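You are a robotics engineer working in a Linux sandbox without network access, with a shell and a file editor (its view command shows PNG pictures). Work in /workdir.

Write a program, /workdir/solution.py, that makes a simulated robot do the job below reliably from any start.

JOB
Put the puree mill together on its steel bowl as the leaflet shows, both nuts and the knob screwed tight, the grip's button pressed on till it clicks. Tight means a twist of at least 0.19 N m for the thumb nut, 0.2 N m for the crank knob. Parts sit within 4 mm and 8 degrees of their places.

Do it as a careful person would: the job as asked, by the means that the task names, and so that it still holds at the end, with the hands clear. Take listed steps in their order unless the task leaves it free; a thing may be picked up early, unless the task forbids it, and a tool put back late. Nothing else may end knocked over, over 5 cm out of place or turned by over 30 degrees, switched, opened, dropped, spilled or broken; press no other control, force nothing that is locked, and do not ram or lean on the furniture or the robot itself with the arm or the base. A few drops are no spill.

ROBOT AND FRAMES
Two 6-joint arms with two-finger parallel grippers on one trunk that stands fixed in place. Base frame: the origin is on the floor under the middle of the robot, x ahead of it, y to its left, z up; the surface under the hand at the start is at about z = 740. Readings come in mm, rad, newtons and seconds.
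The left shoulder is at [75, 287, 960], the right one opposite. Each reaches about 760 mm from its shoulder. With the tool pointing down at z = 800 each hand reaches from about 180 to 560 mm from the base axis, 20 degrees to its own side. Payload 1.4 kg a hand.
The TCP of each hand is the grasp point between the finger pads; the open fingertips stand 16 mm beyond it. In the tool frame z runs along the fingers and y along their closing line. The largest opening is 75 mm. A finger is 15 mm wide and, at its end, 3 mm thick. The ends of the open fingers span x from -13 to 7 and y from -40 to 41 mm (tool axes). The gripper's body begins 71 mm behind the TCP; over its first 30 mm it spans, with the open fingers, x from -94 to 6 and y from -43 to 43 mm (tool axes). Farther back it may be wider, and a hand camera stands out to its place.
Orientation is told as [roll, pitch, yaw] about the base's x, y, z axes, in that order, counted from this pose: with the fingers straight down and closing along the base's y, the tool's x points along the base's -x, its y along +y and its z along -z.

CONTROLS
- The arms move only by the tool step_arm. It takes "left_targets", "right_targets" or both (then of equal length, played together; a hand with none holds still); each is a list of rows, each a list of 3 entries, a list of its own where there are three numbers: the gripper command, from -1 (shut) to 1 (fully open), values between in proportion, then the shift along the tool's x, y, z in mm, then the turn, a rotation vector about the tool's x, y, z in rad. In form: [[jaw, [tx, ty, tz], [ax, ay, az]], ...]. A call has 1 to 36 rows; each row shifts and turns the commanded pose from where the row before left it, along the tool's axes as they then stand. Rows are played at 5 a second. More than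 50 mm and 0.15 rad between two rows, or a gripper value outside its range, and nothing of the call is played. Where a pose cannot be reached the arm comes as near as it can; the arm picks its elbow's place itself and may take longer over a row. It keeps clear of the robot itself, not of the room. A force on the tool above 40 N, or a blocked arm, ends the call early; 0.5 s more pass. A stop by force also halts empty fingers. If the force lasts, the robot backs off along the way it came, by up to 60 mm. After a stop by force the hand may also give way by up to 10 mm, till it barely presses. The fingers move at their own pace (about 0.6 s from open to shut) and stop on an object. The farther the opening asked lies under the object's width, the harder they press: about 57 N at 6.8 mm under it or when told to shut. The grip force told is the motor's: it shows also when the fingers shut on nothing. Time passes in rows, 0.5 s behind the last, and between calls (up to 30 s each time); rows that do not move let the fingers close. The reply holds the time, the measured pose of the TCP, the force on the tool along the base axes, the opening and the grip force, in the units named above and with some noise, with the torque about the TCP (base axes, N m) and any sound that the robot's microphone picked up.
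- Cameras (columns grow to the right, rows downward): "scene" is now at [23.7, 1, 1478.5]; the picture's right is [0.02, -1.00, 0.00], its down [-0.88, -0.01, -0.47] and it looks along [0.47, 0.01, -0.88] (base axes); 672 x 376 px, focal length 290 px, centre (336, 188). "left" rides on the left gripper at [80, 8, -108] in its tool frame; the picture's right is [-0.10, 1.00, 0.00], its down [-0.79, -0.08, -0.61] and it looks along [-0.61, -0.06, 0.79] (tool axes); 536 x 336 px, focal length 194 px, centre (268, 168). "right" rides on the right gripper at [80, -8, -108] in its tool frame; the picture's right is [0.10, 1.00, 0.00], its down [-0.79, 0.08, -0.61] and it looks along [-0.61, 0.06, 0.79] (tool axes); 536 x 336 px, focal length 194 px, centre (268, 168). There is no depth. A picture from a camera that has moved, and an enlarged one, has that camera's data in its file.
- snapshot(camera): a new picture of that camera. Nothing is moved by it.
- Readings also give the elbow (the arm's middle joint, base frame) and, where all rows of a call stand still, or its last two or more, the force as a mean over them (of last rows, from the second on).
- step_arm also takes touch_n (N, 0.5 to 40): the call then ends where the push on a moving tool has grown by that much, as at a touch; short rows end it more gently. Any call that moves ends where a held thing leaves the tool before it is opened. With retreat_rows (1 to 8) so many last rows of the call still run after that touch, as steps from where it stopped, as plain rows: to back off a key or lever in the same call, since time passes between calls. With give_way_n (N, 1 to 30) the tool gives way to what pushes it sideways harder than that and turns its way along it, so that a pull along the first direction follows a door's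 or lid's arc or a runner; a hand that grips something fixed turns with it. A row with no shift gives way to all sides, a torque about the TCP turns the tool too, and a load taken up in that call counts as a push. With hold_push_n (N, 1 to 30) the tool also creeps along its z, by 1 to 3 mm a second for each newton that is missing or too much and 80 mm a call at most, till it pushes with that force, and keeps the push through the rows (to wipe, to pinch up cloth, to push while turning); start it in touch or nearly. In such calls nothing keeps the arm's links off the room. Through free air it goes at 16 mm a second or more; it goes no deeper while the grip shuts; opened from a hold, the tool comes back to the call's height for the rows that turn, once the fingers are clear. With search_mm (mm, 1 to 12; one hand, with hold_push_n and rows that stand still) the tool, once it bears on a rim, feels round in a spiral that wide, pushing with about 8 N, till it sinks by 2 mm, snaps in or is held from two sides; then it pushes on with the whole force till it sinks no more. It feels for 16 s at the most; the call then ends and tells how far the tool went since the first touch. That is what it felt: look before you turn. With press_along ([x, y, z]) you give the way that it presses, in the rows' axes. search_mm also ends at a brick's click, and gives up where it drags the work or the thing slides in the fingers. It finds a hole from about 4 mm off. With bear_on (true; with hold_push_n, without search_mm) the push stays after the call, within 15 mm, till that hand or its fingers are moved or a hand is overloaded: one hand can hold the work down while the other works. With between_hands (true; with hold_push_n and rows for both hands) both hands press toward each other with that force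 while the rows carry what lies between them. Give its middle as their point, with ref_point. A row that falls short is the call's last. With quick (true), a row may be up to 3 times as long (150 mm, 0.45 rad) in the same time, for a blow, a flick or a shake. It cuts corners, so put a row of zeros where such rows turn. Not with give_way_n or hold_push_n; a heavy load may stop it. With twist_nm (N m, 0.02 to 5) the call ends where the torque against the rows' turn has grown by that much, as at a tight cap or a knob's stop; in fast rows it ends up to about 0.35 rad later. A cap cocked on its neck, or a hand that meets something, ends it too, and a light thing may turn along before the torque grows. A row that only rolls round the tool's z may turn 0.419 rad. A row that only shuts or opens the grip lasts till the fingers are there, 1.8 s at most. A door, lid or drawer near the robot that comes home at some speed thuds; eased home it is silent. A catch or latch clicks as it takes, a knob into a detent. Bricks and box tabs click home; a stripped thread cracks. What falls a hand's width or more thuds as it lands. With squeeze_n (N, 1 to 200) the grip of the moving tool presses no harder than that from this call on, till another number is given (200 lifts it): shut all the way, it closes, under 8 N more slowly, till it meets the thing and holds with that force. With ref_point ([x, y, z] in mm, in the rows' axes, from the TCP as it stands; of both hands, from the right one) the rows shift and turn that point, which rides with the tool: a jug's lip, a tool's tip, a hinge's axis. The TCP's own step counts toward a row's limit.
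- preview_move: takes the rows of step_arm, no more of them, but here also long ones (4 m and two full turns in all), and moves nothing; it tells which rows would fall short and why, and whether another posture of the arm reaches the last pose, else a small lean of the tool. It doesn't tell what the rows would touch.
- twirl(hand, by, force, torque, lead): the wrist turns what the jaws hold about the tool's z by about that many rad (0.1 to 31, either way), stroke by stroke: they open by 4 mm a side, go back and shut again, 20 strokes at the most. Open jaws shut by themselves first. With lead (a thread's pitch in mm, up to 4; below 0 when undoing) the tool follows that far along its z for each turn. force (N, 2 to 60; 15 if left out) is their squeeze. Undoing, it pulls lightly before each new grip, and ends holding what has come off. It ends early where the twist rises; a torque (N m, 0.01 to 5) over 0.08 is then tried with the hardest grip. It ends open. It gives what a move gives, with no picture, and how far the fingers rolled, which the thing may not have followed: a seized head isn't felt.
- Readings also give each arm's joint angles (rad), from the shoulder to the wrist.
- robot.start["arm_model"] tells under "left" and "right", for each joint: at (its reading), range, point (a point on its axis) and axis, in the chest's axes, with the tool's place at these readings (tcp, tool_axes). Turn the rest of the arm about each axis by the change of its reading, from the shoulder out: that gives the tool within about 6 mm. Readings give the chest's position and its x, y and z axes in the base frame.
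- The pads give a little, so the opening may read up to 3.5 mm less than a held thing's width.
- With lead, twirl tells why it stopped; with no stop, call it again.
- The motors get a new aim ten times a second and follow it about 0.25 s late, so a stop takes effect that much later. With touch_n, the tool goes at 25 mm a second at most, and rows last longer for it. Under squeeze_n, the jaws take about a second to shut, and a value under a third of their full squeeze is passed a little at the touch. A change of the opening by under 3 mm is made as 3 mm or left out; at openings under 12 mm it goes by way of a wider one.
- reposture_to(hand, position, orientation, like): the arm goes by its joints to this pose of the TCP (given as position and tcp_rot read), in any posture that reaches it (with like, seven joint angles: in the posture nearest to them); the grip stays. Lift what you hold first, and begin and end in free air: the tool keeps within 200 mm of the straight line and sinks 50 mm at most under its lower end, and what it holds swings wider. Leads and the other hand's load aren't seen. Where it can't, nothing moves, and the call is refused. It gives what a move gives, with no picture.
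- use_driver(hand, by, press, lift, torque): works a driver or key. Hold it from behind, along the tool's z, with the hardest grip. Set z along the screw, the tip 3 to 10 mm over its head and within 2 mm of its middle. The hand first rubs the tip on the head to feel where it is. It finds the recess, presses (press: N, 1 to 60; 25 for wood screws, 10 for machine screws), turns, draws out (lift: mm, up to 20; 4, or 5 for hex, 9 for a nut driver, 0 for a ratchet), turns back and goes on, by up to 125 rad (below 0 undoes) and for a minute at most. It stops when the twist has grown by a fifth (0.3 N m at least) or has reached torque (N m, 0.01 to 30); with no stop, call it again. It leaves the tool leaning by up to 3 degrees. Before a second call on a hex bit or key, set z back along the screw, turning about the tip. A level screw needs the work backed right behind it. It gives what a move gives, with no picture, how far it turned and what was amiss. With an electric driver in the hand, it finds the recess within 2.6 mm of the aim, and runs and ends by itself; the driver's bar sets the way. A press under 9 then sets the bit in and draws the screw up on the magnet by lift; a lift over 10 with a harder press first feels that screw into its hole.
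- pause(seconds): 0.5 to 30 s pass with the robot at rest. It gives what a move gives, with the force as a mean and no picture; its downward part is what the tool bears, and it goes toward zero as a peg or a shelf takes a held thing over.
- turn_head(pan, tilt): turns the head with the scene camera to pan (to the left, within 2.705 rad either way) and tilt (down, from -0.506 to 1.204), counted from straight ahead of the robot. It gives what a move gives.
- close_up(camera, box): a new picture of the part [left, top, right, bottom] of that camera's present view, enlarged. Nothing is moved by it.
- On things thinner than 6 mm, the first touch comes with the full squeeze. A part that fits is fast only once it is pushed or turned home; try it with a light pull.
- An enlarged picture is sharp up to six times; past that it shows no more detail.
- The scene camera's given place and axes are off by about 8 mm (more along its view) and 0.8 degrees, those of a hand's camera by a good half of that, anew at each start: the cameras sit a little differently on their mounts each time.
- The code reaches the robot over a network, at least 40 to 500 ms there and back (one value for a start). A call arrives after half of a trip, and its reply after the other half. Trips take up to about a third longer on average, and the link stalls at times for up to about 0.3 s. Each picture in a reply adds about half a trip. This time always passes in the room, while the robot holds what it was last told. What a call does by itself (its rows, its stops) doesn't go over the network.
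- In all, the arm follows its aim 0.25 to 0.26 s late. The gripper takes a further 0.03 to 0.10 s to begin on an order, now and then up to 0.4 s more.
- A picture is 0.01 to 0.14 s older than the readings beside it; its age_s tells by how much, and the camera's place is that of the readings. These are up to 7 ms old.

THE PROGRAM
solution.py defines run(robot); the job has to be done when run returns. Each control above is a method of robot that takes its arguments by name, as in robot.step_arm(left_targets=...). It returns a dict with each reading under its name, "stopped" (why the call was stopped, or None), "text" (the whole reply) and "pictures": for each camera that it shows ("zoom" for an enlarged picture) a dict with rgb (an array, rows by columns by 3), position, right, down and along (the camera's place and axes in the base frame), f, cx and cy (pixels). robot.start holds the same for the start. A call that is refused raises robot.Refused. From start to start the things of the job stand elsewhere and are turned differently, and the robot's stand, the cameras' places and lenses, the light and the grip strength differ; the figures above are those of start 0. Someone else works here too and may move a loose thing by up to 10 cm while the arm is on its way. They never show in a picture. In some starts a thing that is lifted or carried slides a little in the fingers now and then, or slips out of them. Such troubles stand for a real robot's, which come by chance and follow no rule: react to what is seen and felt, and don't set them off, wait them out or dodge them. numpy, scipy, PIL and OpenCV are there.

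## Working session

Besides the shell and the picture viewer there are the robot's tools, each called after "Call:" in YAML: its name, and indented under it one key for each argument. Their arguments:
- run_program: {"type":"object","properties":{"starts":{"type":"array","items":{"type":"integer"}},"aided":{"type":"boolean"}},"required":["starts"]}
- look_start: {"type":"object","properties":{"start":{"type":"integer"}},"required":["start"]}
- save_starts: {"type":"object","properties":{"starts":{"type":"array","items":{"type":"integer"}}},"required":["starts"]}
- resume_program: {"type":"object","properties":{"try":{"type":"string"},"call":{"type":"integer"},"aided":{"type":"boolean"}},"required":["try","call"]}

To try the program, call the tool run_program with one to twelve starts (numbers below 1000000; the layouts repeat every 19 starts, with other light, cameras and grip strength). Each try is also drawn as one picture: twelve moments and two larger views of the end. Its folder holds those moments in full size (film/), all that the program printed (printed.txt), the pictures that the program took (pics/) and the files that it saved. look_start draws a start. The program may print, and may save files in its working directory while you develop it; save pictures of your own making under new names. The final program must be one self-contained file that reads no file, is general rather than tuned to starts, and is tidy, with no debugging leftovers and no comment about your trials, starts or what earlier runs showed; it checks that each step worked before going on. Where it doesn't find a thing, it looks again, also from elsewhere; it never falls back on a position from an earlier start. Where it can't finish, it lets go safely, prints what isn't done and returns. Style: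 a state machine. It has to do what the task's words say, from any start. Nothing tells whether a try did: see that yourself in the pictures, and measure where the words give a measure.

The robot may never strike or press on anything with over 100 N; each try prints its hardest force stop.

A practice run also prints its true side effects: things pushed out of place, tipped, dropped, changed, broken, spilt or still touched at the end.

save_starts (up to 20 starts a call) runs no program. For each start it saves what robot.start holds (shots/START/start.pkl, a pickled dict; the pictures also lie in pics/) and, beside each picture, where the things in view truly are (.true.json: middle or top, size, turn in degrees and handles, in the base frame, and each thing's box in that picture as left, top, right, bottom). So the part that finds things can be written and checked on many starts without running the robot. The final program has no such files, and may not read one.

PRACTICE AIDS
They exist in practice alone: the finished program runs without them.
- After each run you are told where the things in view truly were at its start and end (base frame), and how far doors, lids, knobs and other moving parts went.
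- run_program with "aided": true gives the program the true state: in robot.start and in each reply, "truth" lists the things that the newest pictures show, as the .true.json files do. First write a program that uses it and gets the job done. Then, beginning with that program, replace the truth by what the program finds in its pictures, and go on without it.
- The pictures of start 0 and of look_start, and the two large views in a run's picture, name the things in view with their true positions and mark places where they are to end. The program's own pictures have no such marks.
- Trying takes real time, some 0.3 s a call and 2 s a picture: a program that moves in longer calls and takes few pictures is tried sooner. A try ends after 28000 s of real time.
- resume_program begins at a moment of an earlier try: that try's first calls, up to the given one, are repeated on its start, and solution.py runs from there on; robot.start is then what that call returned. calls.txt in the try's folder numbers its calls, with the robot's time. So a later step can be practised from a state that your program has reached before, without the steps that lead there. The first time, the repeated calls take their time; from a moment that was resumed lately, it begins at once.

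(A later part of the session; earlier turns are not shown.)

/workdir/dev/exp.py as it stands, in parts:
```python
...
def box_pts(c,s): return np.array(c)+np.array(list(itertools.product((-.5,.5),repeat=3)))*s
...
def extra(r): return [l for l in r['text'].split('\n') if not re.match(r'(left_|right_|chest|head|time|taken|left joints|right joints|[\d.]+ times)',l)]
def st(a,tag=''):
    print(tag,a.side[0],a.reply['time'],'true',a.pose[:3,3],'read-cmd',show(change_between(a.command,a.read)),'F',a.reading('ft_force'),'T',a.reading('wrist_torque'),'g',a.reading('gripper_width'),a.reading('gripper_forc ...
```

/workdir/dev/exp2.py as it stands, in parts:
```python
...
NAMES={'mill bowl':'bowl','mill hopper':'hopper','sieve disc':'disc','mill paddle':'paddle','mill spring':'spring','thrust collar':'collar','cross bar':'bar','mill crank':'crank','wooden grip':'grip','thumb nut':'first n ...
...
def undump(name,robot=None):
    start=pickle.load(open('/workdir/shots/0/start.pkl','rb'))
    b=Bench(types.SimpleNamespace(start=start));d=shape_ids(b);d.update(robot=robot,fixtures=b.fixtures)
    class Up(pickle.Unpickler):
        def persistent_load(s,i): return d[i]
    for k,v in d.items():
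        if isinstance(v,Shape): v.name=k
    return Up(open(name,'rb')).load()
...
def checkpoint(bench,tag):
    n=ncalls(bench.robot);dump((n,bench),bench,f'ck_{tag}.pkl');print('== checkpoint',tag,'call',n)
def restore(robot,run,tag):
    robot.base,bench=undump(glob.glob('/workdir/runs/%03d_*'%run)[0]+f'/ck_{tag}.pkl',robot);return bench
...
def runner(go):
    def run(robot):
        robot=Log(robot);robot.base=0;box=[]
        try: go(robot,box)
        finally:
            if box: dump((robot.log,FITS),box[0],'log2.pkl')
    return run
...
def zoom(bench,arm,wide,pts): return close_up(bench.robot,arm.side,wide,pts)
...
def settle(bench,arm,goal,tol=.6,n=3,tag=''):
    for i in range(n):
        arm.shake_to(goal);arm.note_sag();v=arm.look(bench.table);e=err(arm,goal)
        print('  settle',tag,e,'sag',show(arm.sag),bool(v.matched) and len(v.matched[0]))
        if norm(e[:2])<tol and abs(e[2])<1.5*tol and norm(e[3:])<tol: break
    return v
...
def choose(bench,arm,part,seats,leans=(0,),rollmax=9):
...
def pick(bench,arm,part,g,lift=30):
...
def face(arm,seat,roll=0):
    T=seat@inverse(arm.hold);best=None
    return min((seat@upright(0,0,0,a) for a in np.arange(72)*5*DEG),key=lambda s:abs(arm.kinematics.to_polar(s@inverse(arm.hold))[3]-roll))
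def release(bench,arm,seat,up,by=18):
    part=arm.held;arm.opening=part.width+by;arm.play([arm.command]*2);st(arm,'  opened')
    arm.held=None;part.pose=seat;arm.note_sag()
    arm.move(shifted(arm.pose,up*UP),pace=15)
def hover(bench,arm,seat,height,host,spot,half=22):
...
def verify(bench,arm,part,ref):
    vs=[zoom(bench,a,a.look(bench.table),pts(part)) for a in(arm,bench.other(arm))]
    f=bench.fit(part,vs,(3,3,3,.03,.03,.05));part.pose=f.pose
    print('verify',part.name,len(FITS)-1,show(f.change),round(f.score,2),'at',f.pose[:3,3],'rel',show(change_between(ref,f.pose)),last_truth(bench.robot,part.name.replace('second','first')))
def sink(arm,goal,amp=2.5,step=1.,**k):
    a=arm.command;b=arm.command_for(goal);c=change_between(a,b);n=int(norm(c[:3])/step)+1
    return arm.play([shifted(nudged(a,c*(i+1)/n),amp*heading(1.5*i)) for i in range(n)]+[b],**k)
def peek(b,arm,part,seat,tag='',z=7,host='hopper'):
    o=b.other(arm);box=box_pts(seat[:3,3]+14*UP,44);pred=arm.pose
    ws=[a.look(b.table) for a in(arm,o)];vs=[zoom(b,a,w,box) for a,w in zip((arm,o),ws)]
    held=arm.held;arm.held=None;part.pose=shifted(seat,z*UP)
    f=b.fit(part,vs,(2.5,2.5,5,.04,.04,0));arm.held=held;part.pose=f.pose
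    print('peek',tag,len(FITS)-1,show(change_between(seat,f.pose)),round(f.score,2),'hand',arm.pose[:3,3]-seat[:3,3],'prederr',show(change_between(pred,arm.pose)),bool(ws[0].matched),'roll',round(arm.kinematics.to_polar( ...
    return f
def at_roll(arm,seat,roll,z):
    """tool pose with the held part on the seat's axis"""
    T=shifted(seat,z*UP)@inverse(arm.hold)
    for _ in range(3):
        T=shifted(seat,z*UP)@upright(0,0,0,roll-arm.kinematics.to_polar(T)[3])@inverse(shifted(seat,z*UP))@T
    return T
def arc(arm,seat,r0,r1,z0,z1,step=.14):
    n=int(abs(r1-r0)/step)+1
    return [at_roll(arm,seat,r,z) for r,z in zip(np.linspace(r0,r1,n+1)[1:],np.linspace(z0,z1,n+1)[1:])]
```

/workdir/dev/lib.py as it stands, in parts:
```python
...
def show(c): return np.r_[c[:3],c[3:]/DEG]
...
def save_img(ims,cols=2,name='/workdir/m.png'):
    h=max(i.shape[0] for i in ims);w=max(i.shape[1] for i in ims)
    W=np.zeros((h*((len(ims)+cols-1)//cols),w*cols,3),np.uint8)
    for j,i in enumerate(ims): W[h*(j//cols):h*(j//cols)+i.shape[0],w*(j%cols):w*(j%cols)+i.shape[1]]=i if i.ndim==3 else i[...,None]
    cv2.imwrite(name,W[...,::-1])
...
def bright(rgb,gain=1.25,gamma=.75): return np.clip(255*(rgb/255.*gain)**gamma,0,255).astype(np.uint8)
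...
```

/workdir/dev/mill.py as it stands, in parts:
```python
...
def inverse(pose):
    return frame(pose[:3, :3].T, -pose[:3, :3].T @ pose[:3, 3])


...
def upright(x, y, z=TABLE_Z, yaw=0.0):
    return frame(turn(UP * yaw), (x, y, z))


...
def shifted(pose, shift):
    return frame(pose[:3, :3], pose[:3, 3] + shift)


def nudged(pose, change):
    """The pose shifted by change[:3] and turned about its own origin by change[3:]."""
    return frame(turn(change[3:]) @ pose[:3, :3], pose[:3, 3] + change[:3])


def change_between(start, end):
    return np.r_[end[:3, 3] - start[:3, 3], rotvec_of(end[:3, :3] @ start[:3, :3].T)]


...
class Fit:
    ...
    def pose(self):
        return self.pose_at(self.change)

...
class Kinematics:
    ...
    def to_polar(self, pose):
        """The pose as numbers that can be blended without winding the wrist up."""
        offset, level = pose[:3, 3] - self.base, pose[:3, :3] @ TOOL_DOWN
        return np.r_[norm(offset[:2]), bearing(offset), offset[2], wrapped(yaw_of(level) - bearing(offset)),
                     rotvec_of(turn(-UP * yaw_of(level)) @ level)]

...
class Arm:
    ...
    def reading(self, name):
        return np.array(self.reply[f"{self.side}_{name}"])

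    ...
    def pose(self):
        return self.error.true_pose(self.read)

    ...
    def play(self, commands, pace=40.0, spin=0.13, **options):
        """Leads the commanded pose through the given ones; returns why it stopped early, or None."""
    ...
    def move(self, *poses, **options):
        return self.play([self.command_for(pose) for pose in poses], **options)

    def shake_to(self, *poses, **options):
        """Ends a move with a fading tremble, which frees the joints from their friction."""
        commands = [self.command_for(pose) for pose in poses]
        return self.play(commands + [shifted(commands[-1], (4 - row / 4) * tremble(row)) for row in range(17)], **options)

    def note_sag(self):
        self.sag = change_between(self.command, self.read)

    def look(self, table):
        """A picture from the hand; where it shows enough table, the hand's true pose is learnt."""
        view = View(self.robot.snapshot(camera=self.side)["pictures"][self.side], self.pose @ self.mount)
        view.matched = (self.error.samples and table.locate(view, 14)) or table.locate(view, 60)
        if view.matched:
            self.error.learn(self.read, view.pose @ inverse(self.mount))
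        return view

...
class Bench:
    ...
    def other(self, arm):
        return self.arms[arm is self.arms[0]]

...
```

View /workdir/m.png

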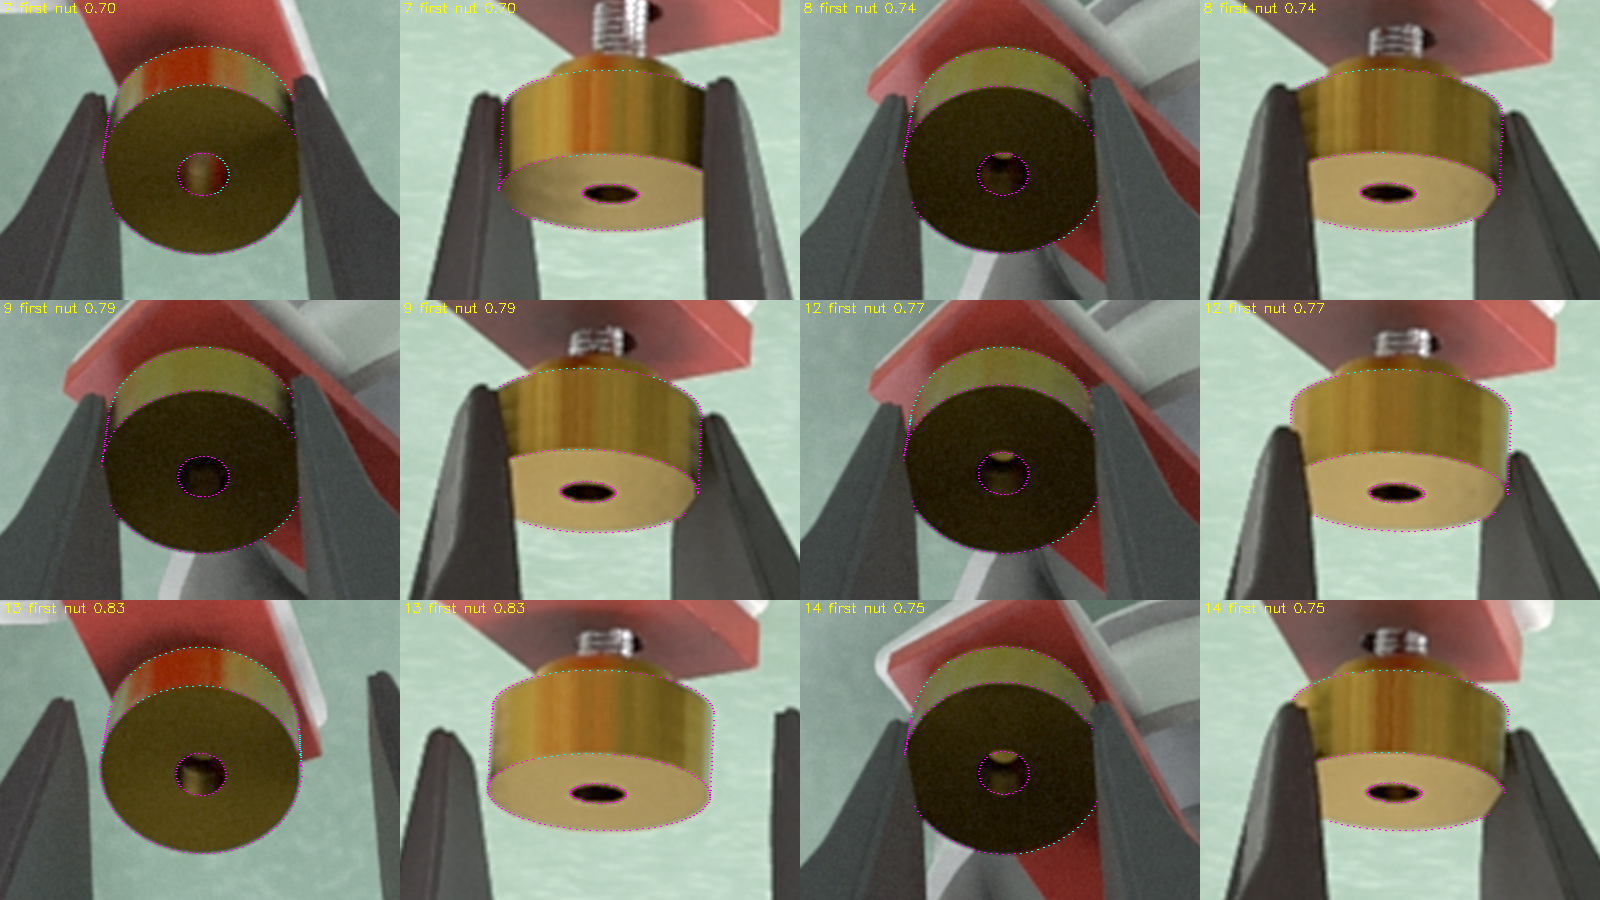

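```bash
cd /workdir/dev; python3 -c "
from exp2 import *
log,F=undump(glob.glob('/workdir/runs/014_*')[0]+'/log2.pkl')
n=237
ims=[]
for e in log[1:]:
    n+=1
    r=e[2]
    if n>287:
        t={NAMES.get(x['name']):x for x in r.get('truth',[]) if x['centre'][2]>758 or 'disc' in x['name']}
        print(n,e[0],r.get('time'),[(k,*map(int,v['centre']),int(v['yaw']),v['tilt']) for k,v in t.items() if k in('bowl','hopper','disc','paddle','spring','collar','bar','first nut')] if e[0]=='snapshot' else '',extra(r) if e[0]=='step_arm' else '')
        if e[0]=='snapshot' and n>320: ims.append(bright(list(r['pictures'].values())[0]['rgb'])[::-1,::-1])
save_img([cv2.resize(i,None,fx=1.5,fy=1.5) for i in ims],2)
"
```

```text
288 snapshot None [('bowl', 355, 6, 777, -111, 0), ('hopper', 355, 7, 842, 84, 0), ('disc', 355, 8, 820, 106, 0), ('paddle', 355, 8, 854, 53, 0), ('spring', 356, 9, 851, -122, 0), ('collar', 355, 9, 862, 149, 0), ('bar', 355, 8, 869, 84, 0), ('first nut', 364, 93, 896, 39, 0)] 
289 step_arm 558.8  []
290 snapshot None [('bowl', 355, 6, 777, -111, 0), ('hopper', 355, 7, 842, 84, 0), ('disc', 355, 8, 820, 106, 0), ('paddle', 355, 8, 854, 53, 0), ('spring', 356, 9, 851, -122, 0), ('collar', 355, 9, 862, 149, 0), ('bar', 355, 8, 869, 84, 0), ('first nut', 364, 93, 888, 38, 0)] 
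291 snapshot None [('bowl', 355, 6, 777, -111, 0), ('hopper', 355, 7, 842, 84, 0), ('disc', 355, 8, 820, 106, 0), ('paddle', 355, 8, 854, 53, 0), ('spring', 356, 9, 851, -122, 0), ('collar', 355, 9, 862, 149, 0), ('bar', 355, 8, 869, 84, 0), ('first nut', 364, 93, 888, 38, 0)] 
292 close_up None  
293 close_up None  
294 step_arm 566.0  []
295 snapshot None [('bowl', 355, 6, 777, -111, 0), ('hopper', 355, 7, 842, 83, 0), ('disc', 355, 8, 821, 105, 0), ('paddle', 355, 9, 854, 52, 0), ('spring', 356, 9, 852, -123, 0), ('collar', 355, 9, 862, 148, 0), ('bar', 355, 8, 869, 83, 0), ('first nut', 365, 93, 885, -167, 0)] 
296 snapshot None [('bowl', 355, 6, 777, -111, 0), ('hopper', 355, 7, 842, 83, 0), ('disc', 355, 8, 821, 105, 0), ('paddle', 355, 9, 854, 52, 0), ('spring', 356, 9, 852, -123, 0), ('collar', 355, 9, 862, 148, 0), ('bar', 355, 8, 869, 83, 0), ('first nut', 365, 93, 885, -167, 0)] 
297 close_up None  
298 close_up None  
299 step_arm 569.0  []
300 snapshot None [('bowl', 355, 6, 777, -111, 0), ('hopper', 354, 6, 845, 83, 2), ('disc', 355, 8, 823, 105, 2), ('paddle', 354, 7, 857, 53, 2), ('spring', 355, 8, 854, -123, 2), ('collar', 354, 7, 865, 148, 2), ('bar', 353, 6, 872, 84, 2), ('first nut', 363, 90, 890, -167, 2)] 
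301 snapshot None [('bowl', 355, 6, 777, -111, 0), ('hopper', 354, 6, 845, 83, 2), ('disc', 355, 8, 823, 105, 2), ('paddle', 354, 7, 857, 53, 2), ('spring', 355, 8, 854, -123, 2), ('collar', 354, 7, 865, 148, 2), ('bar', 353, 6, 872, 84, 2), ('first nut', 363, 90, 890, -167, 2)] 
302 close_up None  
303 close_up None  
304 step_arm 571.6  []
305 step_arm 572.8  []
306 snapshot None [('bowl', 355, 6, 777, -111, 0), ('hopper', 354, 7, 842, 84, 0), ('disc', 354, 8, 820, 106, 0), ('paddle', 354, 8, 854, 53, 0), ('spring', 355, 9, 851, -123, 0), ('collar', 354, 9, 862, 149, 0), ('bar', 354, 8, 869, 84, 0), ('first nut', 363, 93, 885, -167, 0)] 
307 snapshot None [('bowl', 355, 6, 777, -111, 0), ('hopper', 354, 7, 842, 84, 0), ('disc', 354, 8, 820, 106, 0), ('paddle', 354, 8, 854, 53, 0), ('spring', 355, 9, 851, -123, 0), ('collar', 354, 9, 862, 149, 0), ('bar', 354, 8, 869, 84, 0), ('first nut', 363, 93, 885, -167, 0)] 
308 close_up None  
309 close_up None  
310 step_arm 580.0  []
311 snapshot None [('bowl', 355, 6, 777, -111, 0), ('hopper', 354, 7, 842, 84, 0), ('disc', 354, 8, 820, 106, 0), ('paddle', 354, 8, 854, 53, 0), ('spring', 355, 9, 851, -123, 0), ('collar', 354, 9, 862, 149, 0), ('bar', 354, 8, 869, 84, 0), ('first nut', 363, 93, 885, -167, 0)] 
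312 snapshot None [('bowl', 355, 6, 777, -111, 0), ('hopper', 354, 7, 842, 84, 0), ('disc', 354, 8, 820, 106, 0), ('paddle', 354, 8, 854, 53, 0), ('spring', 355, 9, 851, -123, 0), ('collar', 354, 9, 862, 149, 0), ('bar', 354, 8, 869, 84, 0), ('first nut', 363, 93, 885, -167, 0)] 
313 close_up None  
314 close_up None  
315 step_arm 582.5  []
316 step_arm 588.3  []
317 snapshot None [('bowl', 355, 6, 777, -111, 0), ('hopper', 355, 7, 842, 83, 0), ('disc', 355, 8, 820, 104, 0), ('paddle', 355, 9, 854, 52, 0), ('spring', 355, 10, 851, -124, 0), ('collar', 355, 10, 862, 148, 0), ('bar', 355, 8, 869, 83, 0), ('first nut', 366, 93, 884, -11, 0)] 
318 snapshot None [('bowl', 355, 6, 777, -111, 0), ('hopper', 355, 7, 842, 83, 0), ('disc', 355, 8, 820, 104, 0), ('paddle', 355, 9, 854, 52, 0), ('spring', 355, 10, 851, -124, 0), ('collar', 355, 10, 862, 148, 0), ('bar', 355, 8, 869, 83, 0), ('first nut', 366, 93, 884, -11, 0)] 
319 close_up None  
320 close_up None  
321 step_arm 591.0  []
322 step_arm 596.8  []
323 snapshot None [('bowl', 355, 6, 777, -111, 0), ('hopper', 355, 7, 842, 83, 0), ('disc', 355, 8, 820, 104, 0), ('paddle', 355, 9, 854, 52, 0), ('spring', 355, 10, 851, -124, 0), ('collar', 355, 10, 862, 148, 0), ('bar', 355, 8, 869, 83, 0), ('first nut', 366, 93, 884, -11, 0)] 
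324 snapshot None [('bowl', 355, 6, 777, -111, 0), ('hopper', 355, 7, 842, 83, 0), ('disc', 355, 8, 820, 104, 0), ('paddle', 355, 9, 854, 52, 0), ('spring', 355, 10, 851, -124, 0), ('collar', 355, 10, 862, 148, 0), ('bar', 355, 8, 869, 83, 0), ('first nut', 366, 93, 884, -11, 0)] 
325 close_up None  
326 close_up None  
327 step_arm 599.3  []
328 step_arm 605.1  []
329 snapshot None [('bowl', 344, 14, 777, -107, 0), ('hopper', 344, 15, 842, 73, 0), ('disc', 341, 17, 764, 107, 0), ('paddle', 338, 17, 850, 21, 4), ('spring', 338, 16, 848, 177, 4), ('collar', 337, 17, 858, 116, 4), ('bar', 336, 16, 869, 68, 0), ('first nut', 369, 97, 884, 148, 0)] 
330 snapshot None [('bowl', 344, 14, 777, -107, 0), ('hopper', 344, 15, 842, 73, 0), ('disc', 341, 17, 764, 107, 0), ('paddle', 338, 17, 850, 21, 4), ('collar', 337, 17, 858, 116, 4), ('bar', 336, 16, 869, 68, 0), ('first nut', 369, 97, 884, 148, 0)] 
331 close_up None  
332 close_up None  
333 step_arm 607.8  []
```

View /workdir/m.png

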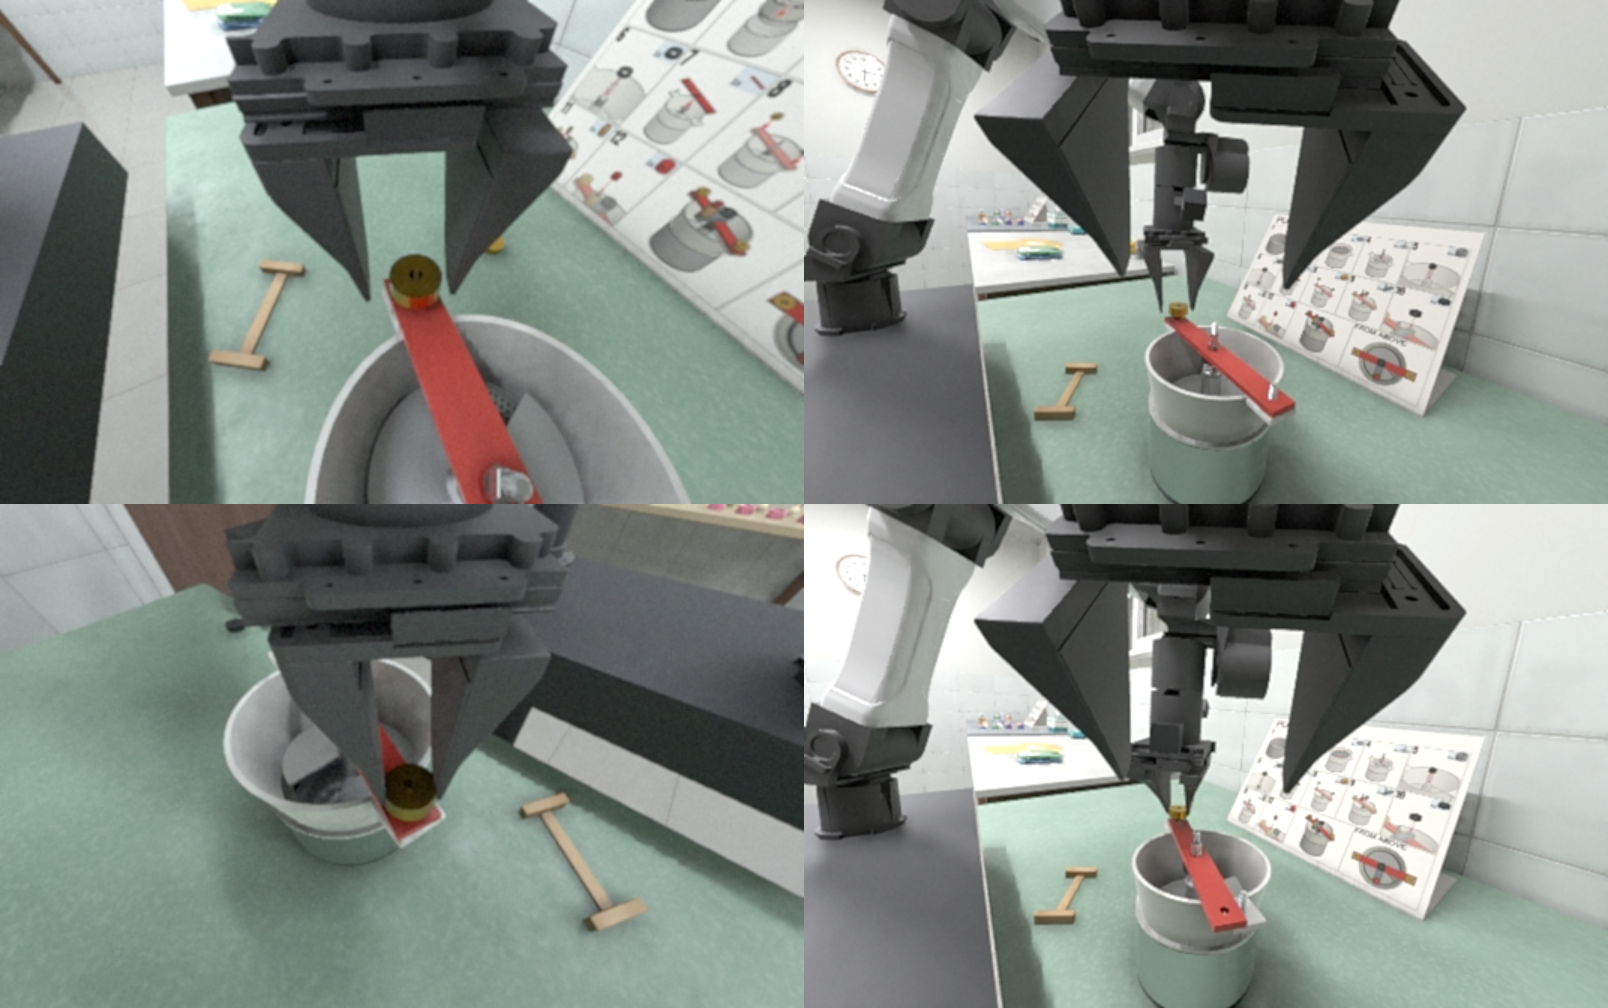

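View /workdir/runs/014_start0/film.png

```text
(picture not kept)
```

```bash
cd /workdir; cat >> dev/exp2.py <<'E'
def state(robot,*names):
    for e in robot.log[::-1]:
        if e[0]=='snapshot':
            return [(NAMES[x['name']][-4:],*map(int,x['centre']),int(x['yaw']),x['tilt']) for x in e[2].get('truth',[]) if NAMES.get(x['name']) in names and x['centre'][2]>758]
def tau6(a):
    T=a.read;ax=T[:3,2];return round(float((a.reading('wrist_torque')+np.cross(.044*T[:3,0],a.reading('ft_force')))@ax),3)
def brief(a,tag):
    print(f'{tag:8s}',a.reply['time'],'r-c',show(change_between(a.command,a.read)),'F',a.reading('ft_force'),'T',a.reading('wrist_torque'),'t6',tau6(a),'g',a.reading('gripper_width'),a.reading('gripper_force'),*extra(a.reply))
E
cat > solution.py <<'E'
import sys; sys.path.insert(0,'/workdir/dev')
from exp2 import *
def go(robot,box):
    b=restore(robot,12,'bar');box.append(b);L,R=b.arms;p=b.parts
    p['paddle'].pose=upright(*p['paddle'].pose[:3,3],54*DEG)
    part=p['bar'];H=p['hopper'].pose;part.pose=upright(265,206,754,-126*DEG)
    g,seat=choose(b,L,part,[H@upright(0,0,66,a) for a in(0,np.pi)],(0,12));pick(b,L,part,g)
    seat=hover(b,L,seat,50,p['hopper'],H[:3,3]+70*UP,100);T=seat@inverse(L.hold)
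    settle(b,L,shifted(T,24*UP),.7,2);sink(L,shifted(T,-2*UP),step=1.);st(L,'down')
    release(b,L,seat,60);verify(b,L,part,seat)
    for A,name,x in((L,'first nut',86),):
        H=p['hopper'].pose;O=b.other(A)
        part=p[name];g,_=choose(b,A,part,None);pick(b,A,part,g);W=1.85
        seat=face(A,H@upright(x,0,72),-1.)
        seat=hover(b,A,seat,28,p['hopper'],seat[:3,3]+5*UP)
        A.move(*arc(A,seat,-1,W,28,20,.3),spin=.44,quick=True);A.look(b.table)
        settle(b,A,at_roll(A,seat,W,16),.6,3)
        sink(A,at_roll(A,seat,W,4),step=.7);brief(A,'down');peek(b,A,part,seat,'down')
        A.opening=23.5;z=5.
        for i in range(14):
            step=(.14,.25)[i%2] if z>1.2 else .14
            stop=A.move(*arc(A,seat,W,-W,z-1,z-1.5,step),spin=.44,quick=step>.15,**({} if z>1.2 else dict(twist_nm=.25)));brief(A,f'fwd{i}')
            roll=A.kinematics.to_polar(A.pose)[3]
            if stop: A.command=nudged(A.read,-A.sag)
            A.opening=42;A.play([A.command]);brief(A,'open')
            v=zoom(b,O,O.look(b.table),box_pts(seat[:3,3]+10*UP,44));s=state(robot,'bowl','hopper','disc','bar','first nut');print('   ',s)
            if i==0: A.hold[0,3]=0;A.held=None
            A.move(*arc(A,seat,roll,W,z,z,.4),spin=.44,quick=True);brief(A,'back')
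            f=peek(b,A,part,seat,i,z);z=f.pose[2,3]-seat[2,3];seat=shifted(seat,(f.pose[:3,3]-seat[:3,3])*(1,1,0))
            if s and any(t[0]=='disc' and t[3]<800 for t in s): return
            if z<.3 and stop: break
            A.opening=23.5;A.play([A.command]);brief(A,'shut')
        checkpoint(b,'seated')
        for op in(24.5,23.5,22):
            A.opening=op;A.play([A.command]);brief(A,'shut')
            for k in range(6):
                A.move(at_roll(A,seat,W-.08*(k+1),0));brief(A,f'tw{k}');O.look(b.table);print('   ',state(robot,'bowl','hopper','disc','bar','first nut'))
            A.opening=42;A.play([A.command]);brief(A,'open')
            f=peek(b,A,part,seat,i,0);seat=shifted(seat,(f.pose[:3,3]-seat[:3,3])*(1,1,0))
            A.shake_to(at_roll(A,seat,W,0));A.note_sag()
        checkpoint(b,'tight')
run=runner(go)
E
cd dev; python3 mock.py 2>&1 | tail -8
```

```text
    None
tw4      246.2 r-c [ 0. -0. -0.  0.  0. -0.] F [-0.2  0.7  0.5] T [-0.01 -0.01  0.05] t6 -0.022 g 22.0 0.1 
    None
tw5      247.1 r-c [ 0. -0. -0.  0.  0. -0.] F [-0.2  0.7  0.5] T [-0.01 -0.01  0.05] t6 -0.021 g 22.0 0.1 
    None
open     248.0 r-c [ 0. -0. -0.  0.  0. -0.] F [-0.2  0.7  0.5] T [-0.01 -0.01  0.05] t6 -0.021 g 42.00000000000001 0.1 
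peek 13 24 [0. 0. 0. 0. 0. 0.] 0.7 hand [-0.01  0.02 20.  ] prederr [0. 0. 0. 0. 0. 0.] True roll 1.37 []
== checkpoint tight call 342
```

Call:
resume_program:
  try: "012_start0"
  call: 237
  aided: true

```text
start 0: the program crashed; ended at 693 s after 175 calls; force stops 0; side effects: none; picture: runs/015_start0/film.png
truly, at the start (base frame, mm): mill bowl middle [409.0, 15.0, 777.0], turned -110.0 degrees; mill hopper middle [498.0, 348.0, 782.0], turned -159.0 degrees; sieve disc middle [540.0, -158.0, 757.0], turned 81.0 degrees; mill paddle middle [549.0, -321.0, 788.0], turned -41.0 degrees; mill spring middle [216.0, -21.0, 747.0], turned 135.0 degrees; thrust collar middle [404.0, -171.0, 743.0], turned 120.0 degrees; cross bar middle [261.0, 206.0, 757.0], turned -125.0 degrees; mill crank middle [310.0, -121.0, 767.0], turned -83.0 degrees; wooden grip middle [220.0, -223.0, 757.0], turned -119.0 degrees; thumb nut middle [387.0, 147.0, 747.0], turned -9.0 degrees; thumb nut middle [514.0, 171.0, 747.0], turned -157.0 degrees; crank knob middle [233.0, -377.0, 747.0], turned 168.0 degrees; grip button middle [325.0, -198.0, 747.0], turned -38.0 degrees; bar rest middle [261.0, 206.0, 747.0], turned -125.0 degrees
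truly, at the end (base frame, mm): mill bowl middle [367.0, -16.0, 777.0], turned -97.0 degrees; mill hopper middle [371.0, -13.0, 849.0], turned 106.0 degrees; mill paddle middle [379.0, -9.0, 858.0], turned -168.0 degrees; mill spring middle [378.0, -9.0, 855.0], turned 4.0 degrees; thrust collar middle [384.0, -7.0, 864.0], turned -69.0 degrees; cross bar middle [386.0, -5.0, 870.0], turned 106.0 degrees; mill crank middle [310.0, -121.0, 767.0], turned -83.0 degrees; wooden grip middle [220.0, -223.0, 757.0], turned -119.0 degrees; thumb nut middle [368.0, 79.0, 866.0], turned 156.0 degrees; thumb nut middle [514.0, 171.0, 747.0], turned -157.0 degrees; crank knob middle [233.0, -377.0, 747.0], turned 168.0 degrees; bar rest middle [261.0, 206.0, 747.0], turned -125.0 degrees; leaflet middle [749.0, 81.0, 873.0], turned -92.0 degrees
prederr [ 0.45 -0.5  -0.94 -0.04 -0.02  0.13] True roll 1.85 [([371.0, -13.0, 849.0], 106.0, 36), ([368.0, 79.0, 866.0], 156.0, 36)]
shut     683.1 r-c [-4.61 -2.68 -2.46  0.4   0.43  0.  ] F [-0.4  0.4 -0.9] T [ 0.01  0.01 -0.01] t6 0.034 g 23.5 0.1
fwd11    686.8 r-c [-3.27 -1.44 -2.99  0.32  0.45  0.41] F [ 4.4 -3.5 -0.1] T [-0.06  0.    0.06] t6 0.177 g 23.5 0.0
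open     687.8 r-c [-4.47 -1.94 -3.69  0.48  0.42  0.41] F [ 1.4 -1.5  0. ] T [0.02 0.01 0.01] t6 0.08 g 41.4 0.1
    [('bowl', 367, -16, 777, -97, 0), ('pper', 371, -13, 849, 106, 36), ('disc', 361, -19, 831, 144, 36), ('bar', 386, -5, 870, 106, 36), (' nut', 368, 79, 866, 156, 36)]
back     690.9 r-c [-5.91 -3.09 -1.74  0.11  0.4  -0.23] F [ 5.4 -4.2  1.2] T [-0.06  0.01 -0.05] t6 -0.244 g 41.4 0.1
peek 11 19 [-1.38 -4.06 11.91  5.21  1.3  -0.  ] 0.09 hand [-0.28 -1.05 37.33] prederr [ 1.15  1.33  0.78  0.07 -0.05  0.22] True roll 1.85 [([371.0, -13.0, 849.0], 106.0, 36), ([368.0, 79.0, 866.0], 156.0, 36)]
shut     693.1 r-c [-5.11 -1.79 -2.14  0.19  0.43 -0.  ] F [ 1.4 -1.4 -0.6] T [-0.01  0.03  0.  ] t6 -0.08 g 23.5 0.0
Traceback (most recent call last):
  File "/workdir/dev/exp2.py", line 53, in run
    try: go(robot,box)
         ~~^^^^^^^^^^^
  File "solution.py", line 22, in go
    stop=A.move(*arc(A,seat,W,-W,z-1,z-1.5,step),spin=.44,quick=step>.15,**({} if z>1.2 else dict(twist_nm=.25)));brief(A,f'fwd{i}')
  File "/workdir/dev/mill.py", line 942, in move
    return self.play([self.command_for(pose) for pose in poses], **options)
           ~~~~~~~~~^^^^^^^^^^^^^^^^^^^^^^^^^^^^^^^^^^^^^^^^^^^^^^^^^^^^^^^
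  File "/workdir/dev/mill.py", line 934, in play
    self.reply = self.robot.step_arm(**{f"{self.side}_targets": rows[first:first + 36]}, **options)
                 ~~~~~~~~~~~~~~~~~~~^^^^^^^^^^^^^^^^^^^^^^^^^^^^^^^^^^^^^^^^^^^^^^^^^^^^^^^^^^^^^^^
  File "/workdir/dev/base.py", line 35, in f
    t=time.time();r=getattr(s.r,n)(**k);r['wall']=time.time()-t;s.log.append((n,k,r));return r
                    ~~~~~~~~~~~~~~^^^^^
Refused: row 1 steps farther than a row can; nothing moved
```

```bash
cd /workdir; tail -n +28 runs/015_start0/printed.txt | cut -c1-230 | sed 's/  */ /g'
```

```text
 host [1] 6 [-0.34 -0.12 -0. ] [-0.02 0.01 0.13] 0.57 223
 host [0, 1] 6 [-0.14 -0.03 0.02] [ 0.12 -0.12 0.15] 0.63 683
 settle [-0.48 0.87 -1.22 0.15 0.19 0.17] sag [-3.77 -0.77 -3.97 0.51 0.38 0.07] 185
 settle [-0.27 0.13 -0.74 -0.01 -0.01 0.33] sag [-4.46 -0.79 -4.7 0.5 0.32 0.34] 185
down 553.8 r-c [-3.59 -0.14 -2.09 0.47 0.25 0.27] F [ 1.5 -1.4 1.6] T [0.03 0.05 0.03] t6 -0.114 g 24.6 57.1
peek down 7 [-0.26 -0.45 7.38 -0.55 -0.08 0. ] 0.69 hand [-0.07 0.01 27.58] prederr [-0.92 -0.5 -0.18 0. -0.15 -0.21] True roll 1.84 [([355.0, 7.0, 842.0], 84.0, 0), ([364.0, 92.0, 886.0], 41.0, 0)]
fwd0 561.1 r-c [-4.19 -1.21 -5.18 0.39 0.59 0.7 ] F [-1. 2. -2.4] T [-0.02 0.01 0.04] t6 -0.136 g 25.2 13.8
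open 562.1 r-c [-3.89 -1.01 -5.08 0.46 0.5 0.58] F [ 1.8 0.1 -0.4] T [0.03 0.03 0.04] t6 0.004 g 42.3 0.0
 [('bowl', 355, 6, 777, -111, 0), ('pper', 355, 7, 842, 83, 0), ('disc', 356, 8, 820, 106, 0), ('bar', 355, 8, 869, 83, 0), (' nut', 365, 93, 884, -169, 0)]
back 565.2 r-c [-3.09 -2.91 -3.97 0.21 0.39 0.05] F [ 6.5 -3.8 1.3] T [ 0.05 0.08 -0.07] t6 -0.256 g 42.3 0.0
peek 0 8 [ 0.57 0.19 5.28 -0.48 0.15 0. ] 0.82 hand [ 1.32 -2.11 26.08] prederr [-0.06 0.07 -0.82 0.04 0.16 -0.05] True roll 1.85 [([355.0, 7.0, 842.0], 83.0, 0), ([365.0, 93.0, 884.0], -169.0, 0)]
shut 567.5 r-c [-4.19 -2.71 -4.17 0.32 0.34 -0.06] F [ 0.9 -0.5 0.5] T [-0.04 0.11 0.02] t6 -0.064 g 25.2 11.7
fwd1 571.1 r-c [-3.47 -0.17 -5. 0.72 0.12 0.92] F [ 3.1 -1.9 1. ] T [-0.1 -0.03 0.09] t6 0.056 g 25.2 11.9
open 572.1 r-c [-3.67 -0.67 -5.4 0.65 0.41 0.46] F [ 1.1 -0.7 -0.4] T [ 0. -0.03 0.05] t6 0.003 g 42.3 0.0
 [('bowl', 355, 6, 777, -111, 0), ('pper', 355, 7, 842, 83, 0), ('disc', 355, 8, 820, 106, 0), ('bar', 355, 8, 869, 83, 0), (' nut', 365, 93, 884, -19, 0)]
back 575.4 r-c [-4.73 -1.91 -3.28 0.21 0.45 -0.37] F [ 6.1 -3.7 1.2] T [ 0.03 0.06 -0.05] t6 -0.26 g 42.3 0.1
peek 1 9 [ 0.17 0.17 4.69 -0.4 0.17 0. ] 0.82 hand [-0.13 -0.81 28.49] prederr [ 0.13 0.41 0.6 -0.01 -0.05 0.16] True roll 1.84 [([355.0, 7.0, 842.0], 83.0, 0), ([365.0, 93.0, 884.0], -19.0, 0)]
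shut 577.6 r-c [-5.03 -1.41 -4.38 0.32 0.4 -0.02] F [ 1.8 -1.2 0.2] T [-0.04 -0.05 -0.05] t6 -0.045 g 25.2 11.2
fwd2 583.7 r-c [-3.36 -0.98 -3.66 0.32 0.09 0.49] F [1.1 0.2 0.6] T [-0.06 0.01 0.11] t6 -0.089 g 25.2 11.2
open 584.7 r-c [-4.16 -0.78 -3.76 0.51 0.22 0.55] F [ 1. 0.5 -0.7] T [-0.01 0.01 0.05] t6 -0.042 g 42.3 0.1
 [('bowl', 355, 6, 777, -111, 0), ('pper', 355, 7, 842, 83, 0), ('disc', 356, 7, 820, 105, 0), ('bar', 355, 8, 869, 83, 0), (' nut', 366, 92, 883, 132, 0)]
back 587.8 r-c [-4.56 -2.57 -3.58 0.19 0.53 -0.07] F [ 6.4 -3.9 0.2] T [ 0.05 0.02 -0.07] t6 -0.255 g 42.3 0.1
peek 2 10 [ 1.2 -0.28 4.23 -0.42 0.26 0. ] 0.81 hand [-0.02 -2. 26.77] prederr [ 0.06 -0.15 -0.22 0.02 0.03 -0.23] True roll 1.84 [([355.0, 7.0, 842.0], 83.0, 0), ([366.0, 92.0, 883.0], 132.0, 0)]
shut 590.0 r-c [-4.46 -2.37 -3.78 0.35 0.46 0.05] F [ 1.9 -0.7 0. ] T [ 0.01 -0.08 0. ] t6 -0.09 g 25.2 11.6
fwd3 593.6 r-c [-3. 0.04 -3.89 0.54 -0.02 0.91] F [ 2.4 -1.8 1. ] T [-0.12 0. 0.11] t6 0.014 g 25.2 11.5
open 594.4 r-c [-3.3 -0.36 -4.09 0.52 0.11 0.8 ] F [ 1.3 -1. 0.1] T [ 0. -0.03 0.04] t6 0.029 g 42.3 0.0
 [('bowl', 355, 6, 777, -111, 0), ('pper', 355, 7, 842, 82, 0), ('disc', 356, 7, 820, 105, 0), ('bar', 355, 8, 869, 82, 0), (' nut', 366, 92, 883, -77, 0)]
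back 597.5 r-c [-5.1 -4.21 -3.05 0.44 0.35 -0.14] F [-0.7 0.3 0.8] T [-0.01 0.11 -0.09] t6 0.125 g 42.3 0.1
peek 3 11 [ 0.24 -0.05 3.64 -0.41 0.16 0. ] 0.79 hand [-0.32 -2.92 27.69] prederr [ 0.32 0.55 0.66 -0.17 0.06 0.24] True roll 1.85 [([355.0, 7.0, 842.0], 82.0, 0), ([366.0, 92.0, 883.0], -77.0, 0)]
shut 599.7 r-c [-5. -4.01 -2.85 0.33 0.39 -0.08] F [ 2.2 -0.6 1. ] T [0.01 0.06 0. ] t6 -0.099 g 25.2 11.1
fwd4 605.7 r-c [-2.38 1.24 -3.53 1.09 -0.26 0.94] F [ 2.3 -1.7 1. ] T [ 0.01 -0.02 0.08] t6 0.04 g 25.2 14.2
open 606.7 r-c [-3.68 -0.86 -4.13 0.79 0.15 0.36] F [ 1.2 -0.5 0.1] T [ 0.03 -0.02 0.04] t6 0.009 g 42.3 0.1
 [('bowl', 354, 8, 777, -112, 0), ('pper', 354, 9, 842, 81, 0), ('disc', 354, 9, 820, 102, 0), ('bar', 354, 9, 869, 81, 0), (' nut', 367, 94, 882, 75, 0)]
back 609.8 r-c [-4.63 -2.31 -3.5 0.3 0.46 -0.31] F [ 4.8 -2.6 1.1] T [ 0.01 0.05 -0.08] t6 -0.158 g 42.3 0.0
peek 4 12 [ 1.41 1.55 2.82 -0.18 0.26 0. ] 0.78 hand [-0.05 -2.31 25.82] prederr [ 0.11 -0.7 -0.19 0.08 0.07 -0.12] True roll 1.84 [([354.0, 9.0, 842.0], 81.0, 0), ([367.0, 94.0, 882.0], 75.0, 0)]
shut 612.0 r-c [-5.23 -1.61 -3.1 0.38 0.37 -0.03] F [ 1.9 -0.4 0.1] T [-0.1 -0.01 -0.04] t6 -0.047 g 25.2 12.0
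fwd5 615.7 r-c [-4.33 0.64 -3.36 0.69 0.4 0.72] F [ 3.2 -3.1 1. ] T [-0.04 0.03 0.08] t6 0.113 g 24.9 9.3
open 616.7 r-c [-4.23 -0.16 -3.56 0.78 0.18 0.6 ] F [ 2. -2.2 0.5] T [0.02 0.03 0.06] t6 0.071 g 41.7 0.1
 [('bowl', 355, 9, 777, -112, 0), ('pper', 355, 10, 842, 82, 0), ('disc', 355, 11, 820, 105, 0), ('bar', 355, 11, 869, 81, 0), (' nut', 367, 95, 882, -126, 0)]
back 619.8 r-c [-5.33 -2.45 -3.47 0.41 0.33 0.05] F [-3.7 2. -1.7] T [-0.08 -0.02 -0.05] t6 0.233 g 41.7 0.0
peek 5 13 [-0.37 1.38 2.4 -0.34 0.13 0. ] 0.79 hand [-0.15 -0.78 25.55] prederr [ 0.73 0.94 0.35 -0.09 -0.05 0.18] True roll 1.85 [([355.0, 10.0, 842.0], 82.0, 0), ([367.0, 95.0, 882.0], -126.0, 0)]
shut 622.7 r-c [-5.13 -1.75 -3.27 0.3 0.37 0.05] F [ 1.2 -0.4 -0.3] T [0.04 0.14 0. ] t6 -0.052 g 24.9 11.9
fwd6 628.8 r-c [-3.27 -3.83 -4.72 -0.03 -0.02 0.46] F [ 3.1 -2.2 0.8] T [-0.01 0.07 0.04] t6 0.119 g 24.9 11.8
open 629.8 r-c [-3.27 -3.33 -4.92 0.16 0.12 0.35] F [ 1.5 -0.6 -0.3] T [-0.04 -0.03 0.03] t6 0.03 g 42.0 0.0
 [('bowl', 358, 5, 777, -112, 0), ('pper', 357, 5, 842, 83, 0), ('disc', 357, 6, 820, 117, 0), ('bar', 357, 6, 869, 83, 0), (' nut', 368, 91, 881, 26, 0)]
back 632.9 r-c [-5.34 -2.8 -3.2 0.19 0.27 -0.04] F [ 6.5 -2.7 0.6] T [ 0.07 0.04 -0.04] t6 -0.267 g 42.0 0.0
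peek 6 14 [ 0.21 -4.68 1.81 -0.29 0.23 0. ] 0.8 hand [-2.33 -2.79 24.4 ] prederr [-1.44 -0.72 -0.66 0.11 -0.05 -0.22] True roll 1.85 [([357.0, 5.0, 842.0], 83.0, 0), ([368.0, 91.0, 881.0], 26.0, 0)]
shut 635.8 r-c [-4.44 -3.4 -4.6 -0.29 0.15 0.13] F [ 0.1 -1.3 0. ] T [ 0.05 0.1 -0.03] t6 0.007 g 24.9 10.7
fwd7 639.4 r-c [-4.35 -2.96 -2.31 0.11 0.16 -0.07] F [ 1. -2.9 0.6] T [ 0.06 -0.08 -0.08] t6 0.21 g 25.2 12.2
open 640.4 r-c [-5.45 -2.76 -2.81 0.05 0.54 -0.07] F [-0.6 0.3 -0.9] T [-0.03 0.04 0.01] t6 -0.036 g 41.4 0.0
 [('bowl', 366, -16, 777, -95, 0), ('pper', 366, -16, 849, 116, 26), ('disc', 359, -21, 829, 158, 26), ('bar', 376, -8, 873, 116, 26), (' nut', 342, 71, 874, 170, 26)]
back 643.7 r-c [-6.16 -3.6 -3.17 0.27 0.42 -0.3 ] F [ 6.2 -3.1 0.1] T [-0.02 0.07 -0.08] t6 -0.224 g 41.4 0.1
peek 7 15 [-8.36 1.92 -0.67 0.97 2.7 0. ] 0.12 hand [-1.1 -2.66 24.64] prederr [ 0.6 0.23 0.13 -0.02 0.1 0.18] True roll 1.85 [([366.0, -16.0, 849.0], 116.0, 26), ([342.0, 71.0, 874.0], 170.0, 26)]
shut 645.9 r-c [-5.56 -2.7 -3.07 0.26 0.42 0.22] F [ 6.7 -4.6 0.4] T [-0.02 0.07 0.04] t6 -0.389 g 23.5 0.1
fwd8 652.0 r-c [-5.2 -0.87 -2.93 0.39 0.24 0.44] F [ 2.7 -2.8 0.4] T [0. 0.03 0.11] t6 0.06 g 23.5 0.0
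open 653.0 r-c [-5.1 -0.87 -3.23 0.39 0.24 0.44] F [ 1.6 -1. 1.1] T [0.02 0.02 0.04] t6 0.037 g 41.4 0.1
 [('bowl', 366, -16, 777, -95, 0), ('pper', 366, -16, 849, 116, 26), ('disc', 359, -21, 829, 158, 26), ('bar', 376, -8, 873, 116, 26), (' nut', 342, 71, 874, 170, 26)]
back 656.1 r-c [-4.89 -2.76 -2.82 0.09 0.27 -0.16] F [ 4.6 -3.1 0.6] T [ 0.05 0.04 -0.07] t6 -0.168 g 41.4 0.1
peek 8 16 [-4.84 2.82 -0.54 -0.33 -0.34 -0. ] 0.1 hand [-0.92 -2.3 22.25] prederr [-0.49 -0.26 -0.12 0.08 -0.19 -0.18] True roll 1.84 [([366.0, -16.0, 849.0], 116.0, 26), ([342.0, 72.0, 873.0], 169.0, 26)]
shut 658.3 r-c [-5.29 -2.56 -2.92 0.16 0.31 0.07] F [ 1.6 -0.5 -0.1] T [ 0.01 0.02 -0.02] t6 -0.053 g 23.5 0.0
fwd9 664.4 r-c [-4.29 -1.37 -3.02 0.4 0.2 0.37] F [ 2.4 -1.2 0.5] T [0. 0.02 0.08] t6 0.024 g 23.5 0.1
open 665.4 r-c [-3.89 -1.17 -3.32 0.32 0.42 0.2 ] F [ 0.2 -0.6 0.3] T [0.03 0.02 0.04] t6 -0.013 g 41.4 0.1
 [('bowl', 366, -16, 777, -95, 0), ('pper', 366, -16, 849, 116, 26), ('disc', 359, -22, 829, 158, 26), ('bar', 376, -8, 873, 116, 26), (' nut', 342, 72, 873, 169, 26)]
back 668.5 r-c [-16.24 5.4 -5.25 2.19 2.95 -0.39] F [-6.2 2.7 -1.1] T [-0.06 -0.01 -0.08] t6 0.376 g 41.4 0.0
peek 9 17 [0.25 2.11 9.19 6.25 3.56 0. ] 0.09 hand [-11.97 5.87 20.57] prederr [-0.34 0.03 0.45 -0.08 0.17 -0.06] True roll 1.84 [([371.0, -13.0, 849.0], 106.0, 36), ([368.0, 79.0, 866.0], 156.0, 36)]
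shut 670.7 r-c [-6.64 -0.2 -3.95 0.74 0.58 -0.08] F [ 0.2 -1.3 -0.6] T [ 0. 0.01 -0.01] t6 -0.02 g 23.5 0.1
fwd10 676.8 r-c [-4.36 -2.41 -2.99 0.4 0.24 0.47] F [ 2.4 -1.7 0.7] T [0.03 0.04 0. ] t6 0.123 g 23.5 0.2
open 677.8 r-c [-4.46 -1.91 -3.19 0.38 0.37 0.3 ] F [ 0.7 -0.6 0.7] T [-0.02 0.02 0.03] t6 0.009 g 41.4 0.0
 [('bowl', 367, -16, 777, -97, 0), ('pper', 371, -13, 849, 106, 36), ('disc', 361, -19, 831, 144, 36), ('bar', 386, -5, 870, 106, 36), (' nut', 368, 79, 866, 156, 36)]
back 680.9 r-c [-3.91 -2.68 -2.46 0.35 0.14 -0.01] F [ 5.7 -4.1 1.1] T [ 0.05 0.04 -0.11] t6 -0.189 g 41.4 0.0
peek 10 18 [-6.69 -0.84 12.42 1.39 2.87 0. ] 0.11 hand [ 0.98 -2.44 31.63] prederr [ 0.45 -0.5 -0.94 -0.04 -0.02 0.13] True roll 1.85 [([371.0, -13.0, 849.0], 106.0, 36), ([368.0, 79.0, 866.0], 156.0, 36)]
shut 683.1 r-c [-4.61 -2.68 -2.46 0.4 0.43 0. ] F [-0.4 0.4 -0.9] T [ 0.01 0.01 -0.01] t6 0.034 g 23.5 0.1
fwd11 686.8 r-c [-3.27 -1.44 -2.99 0.32 0.45 0.41] F [ 4.4 -3.5 -0.1] T [-0.06 0. 0.06] t6 0.177 g 23.5 0.0
open 687.8 r-c [-4.47 -1.94 -3.69 0.48 0.42 0.41] F [ 1.4 -1.5 0. ] T [0.02 0.01 0.01] t6 0.08 g 41.4 0.1
 [('bowl', 367, -16, 777, -97, 0), ('pper', 371, -13, 849, 106, 36), ('disc', 361, -19, 831, 144, 36), ('bar', 386, -5, 870, 106, 36), (' nut', 368, 79, 866, 156, 36)]
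back 690.9 r-c [-5.91 -3.09 -1.74 0.11 0.4 -0.23] F [ 5.4 -4.2 1.2] T [-0.06 0.01 -0.05] t6 -0.244 g 41.4 0.1
peek 11 19 [-1.38 -4.06 11.91 5.21 1.3 -0. ] 0.09 hand [-0.28 -1.05 37.33] prederr [ 1.15 1.33 0.78 0.07 -0.05 0.22] True roll 1.85 [([371.0, -13.0, 849.0], 106.0, 36), ([368.0, 79.0, 866.0], 156.0, 36)]
shut 693.1 r-c [-5.11 -1.79 -2.14 0.19 0.43 -0. ] F [ 1.4 -1.4 -0.6] T [-0.01 0.03 0. ] t6 -0.08 g 23.5 0.0
Traceback (most recent call last):
 File "/workdir/dev/exp2.py", line 53, in run
 try: go(robot,box)
 ~~^^^^^^^^^^^
 File "solution.py", line 22, in go
 stop=A.move(*arc(A,seat,W,-W,z-1,z-1.5,step),spin=.44,quick=step>.15,**({} if z>1.2 else dict(twist_nm=.25)));brief(A,f'fwd{i}')
 File "/workdir/dev/mill.py", line 942, in move
 return self.play([self.command_for(pose) for pose in poses], **options)
 ~~~~~~~~~^^^^^^^^^^^^^^^^^^^^^^^^^^^^^^^^^^^^^^^^^^^^^^^^^^^^^^^
 File "/workdir/dev/mill.py", line 934, in play
 self.reply = self.robot.step_arm(**{f"{self.side}_targets": rows[first:first + 36]}, **options)
 ~~~~~~~~~~~~~~~~~~~^^^^^^^^^^^^^^^^^^^^^^^^^^^^^^^^^^^^^^^^^^^^^^^^^^^^^^^^^^^^^^^
 File "/workdir/dev/base.py", line 35, in f
 t=time.time();r=getattr(s.r,n)(**k);r['wall']=time.time()-t;s.log.append((n,k,r));return r
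 ~~~~~~~~~~~~~~^^^^^
Refused: row 1 steps farther than a row can; nothing moved
```

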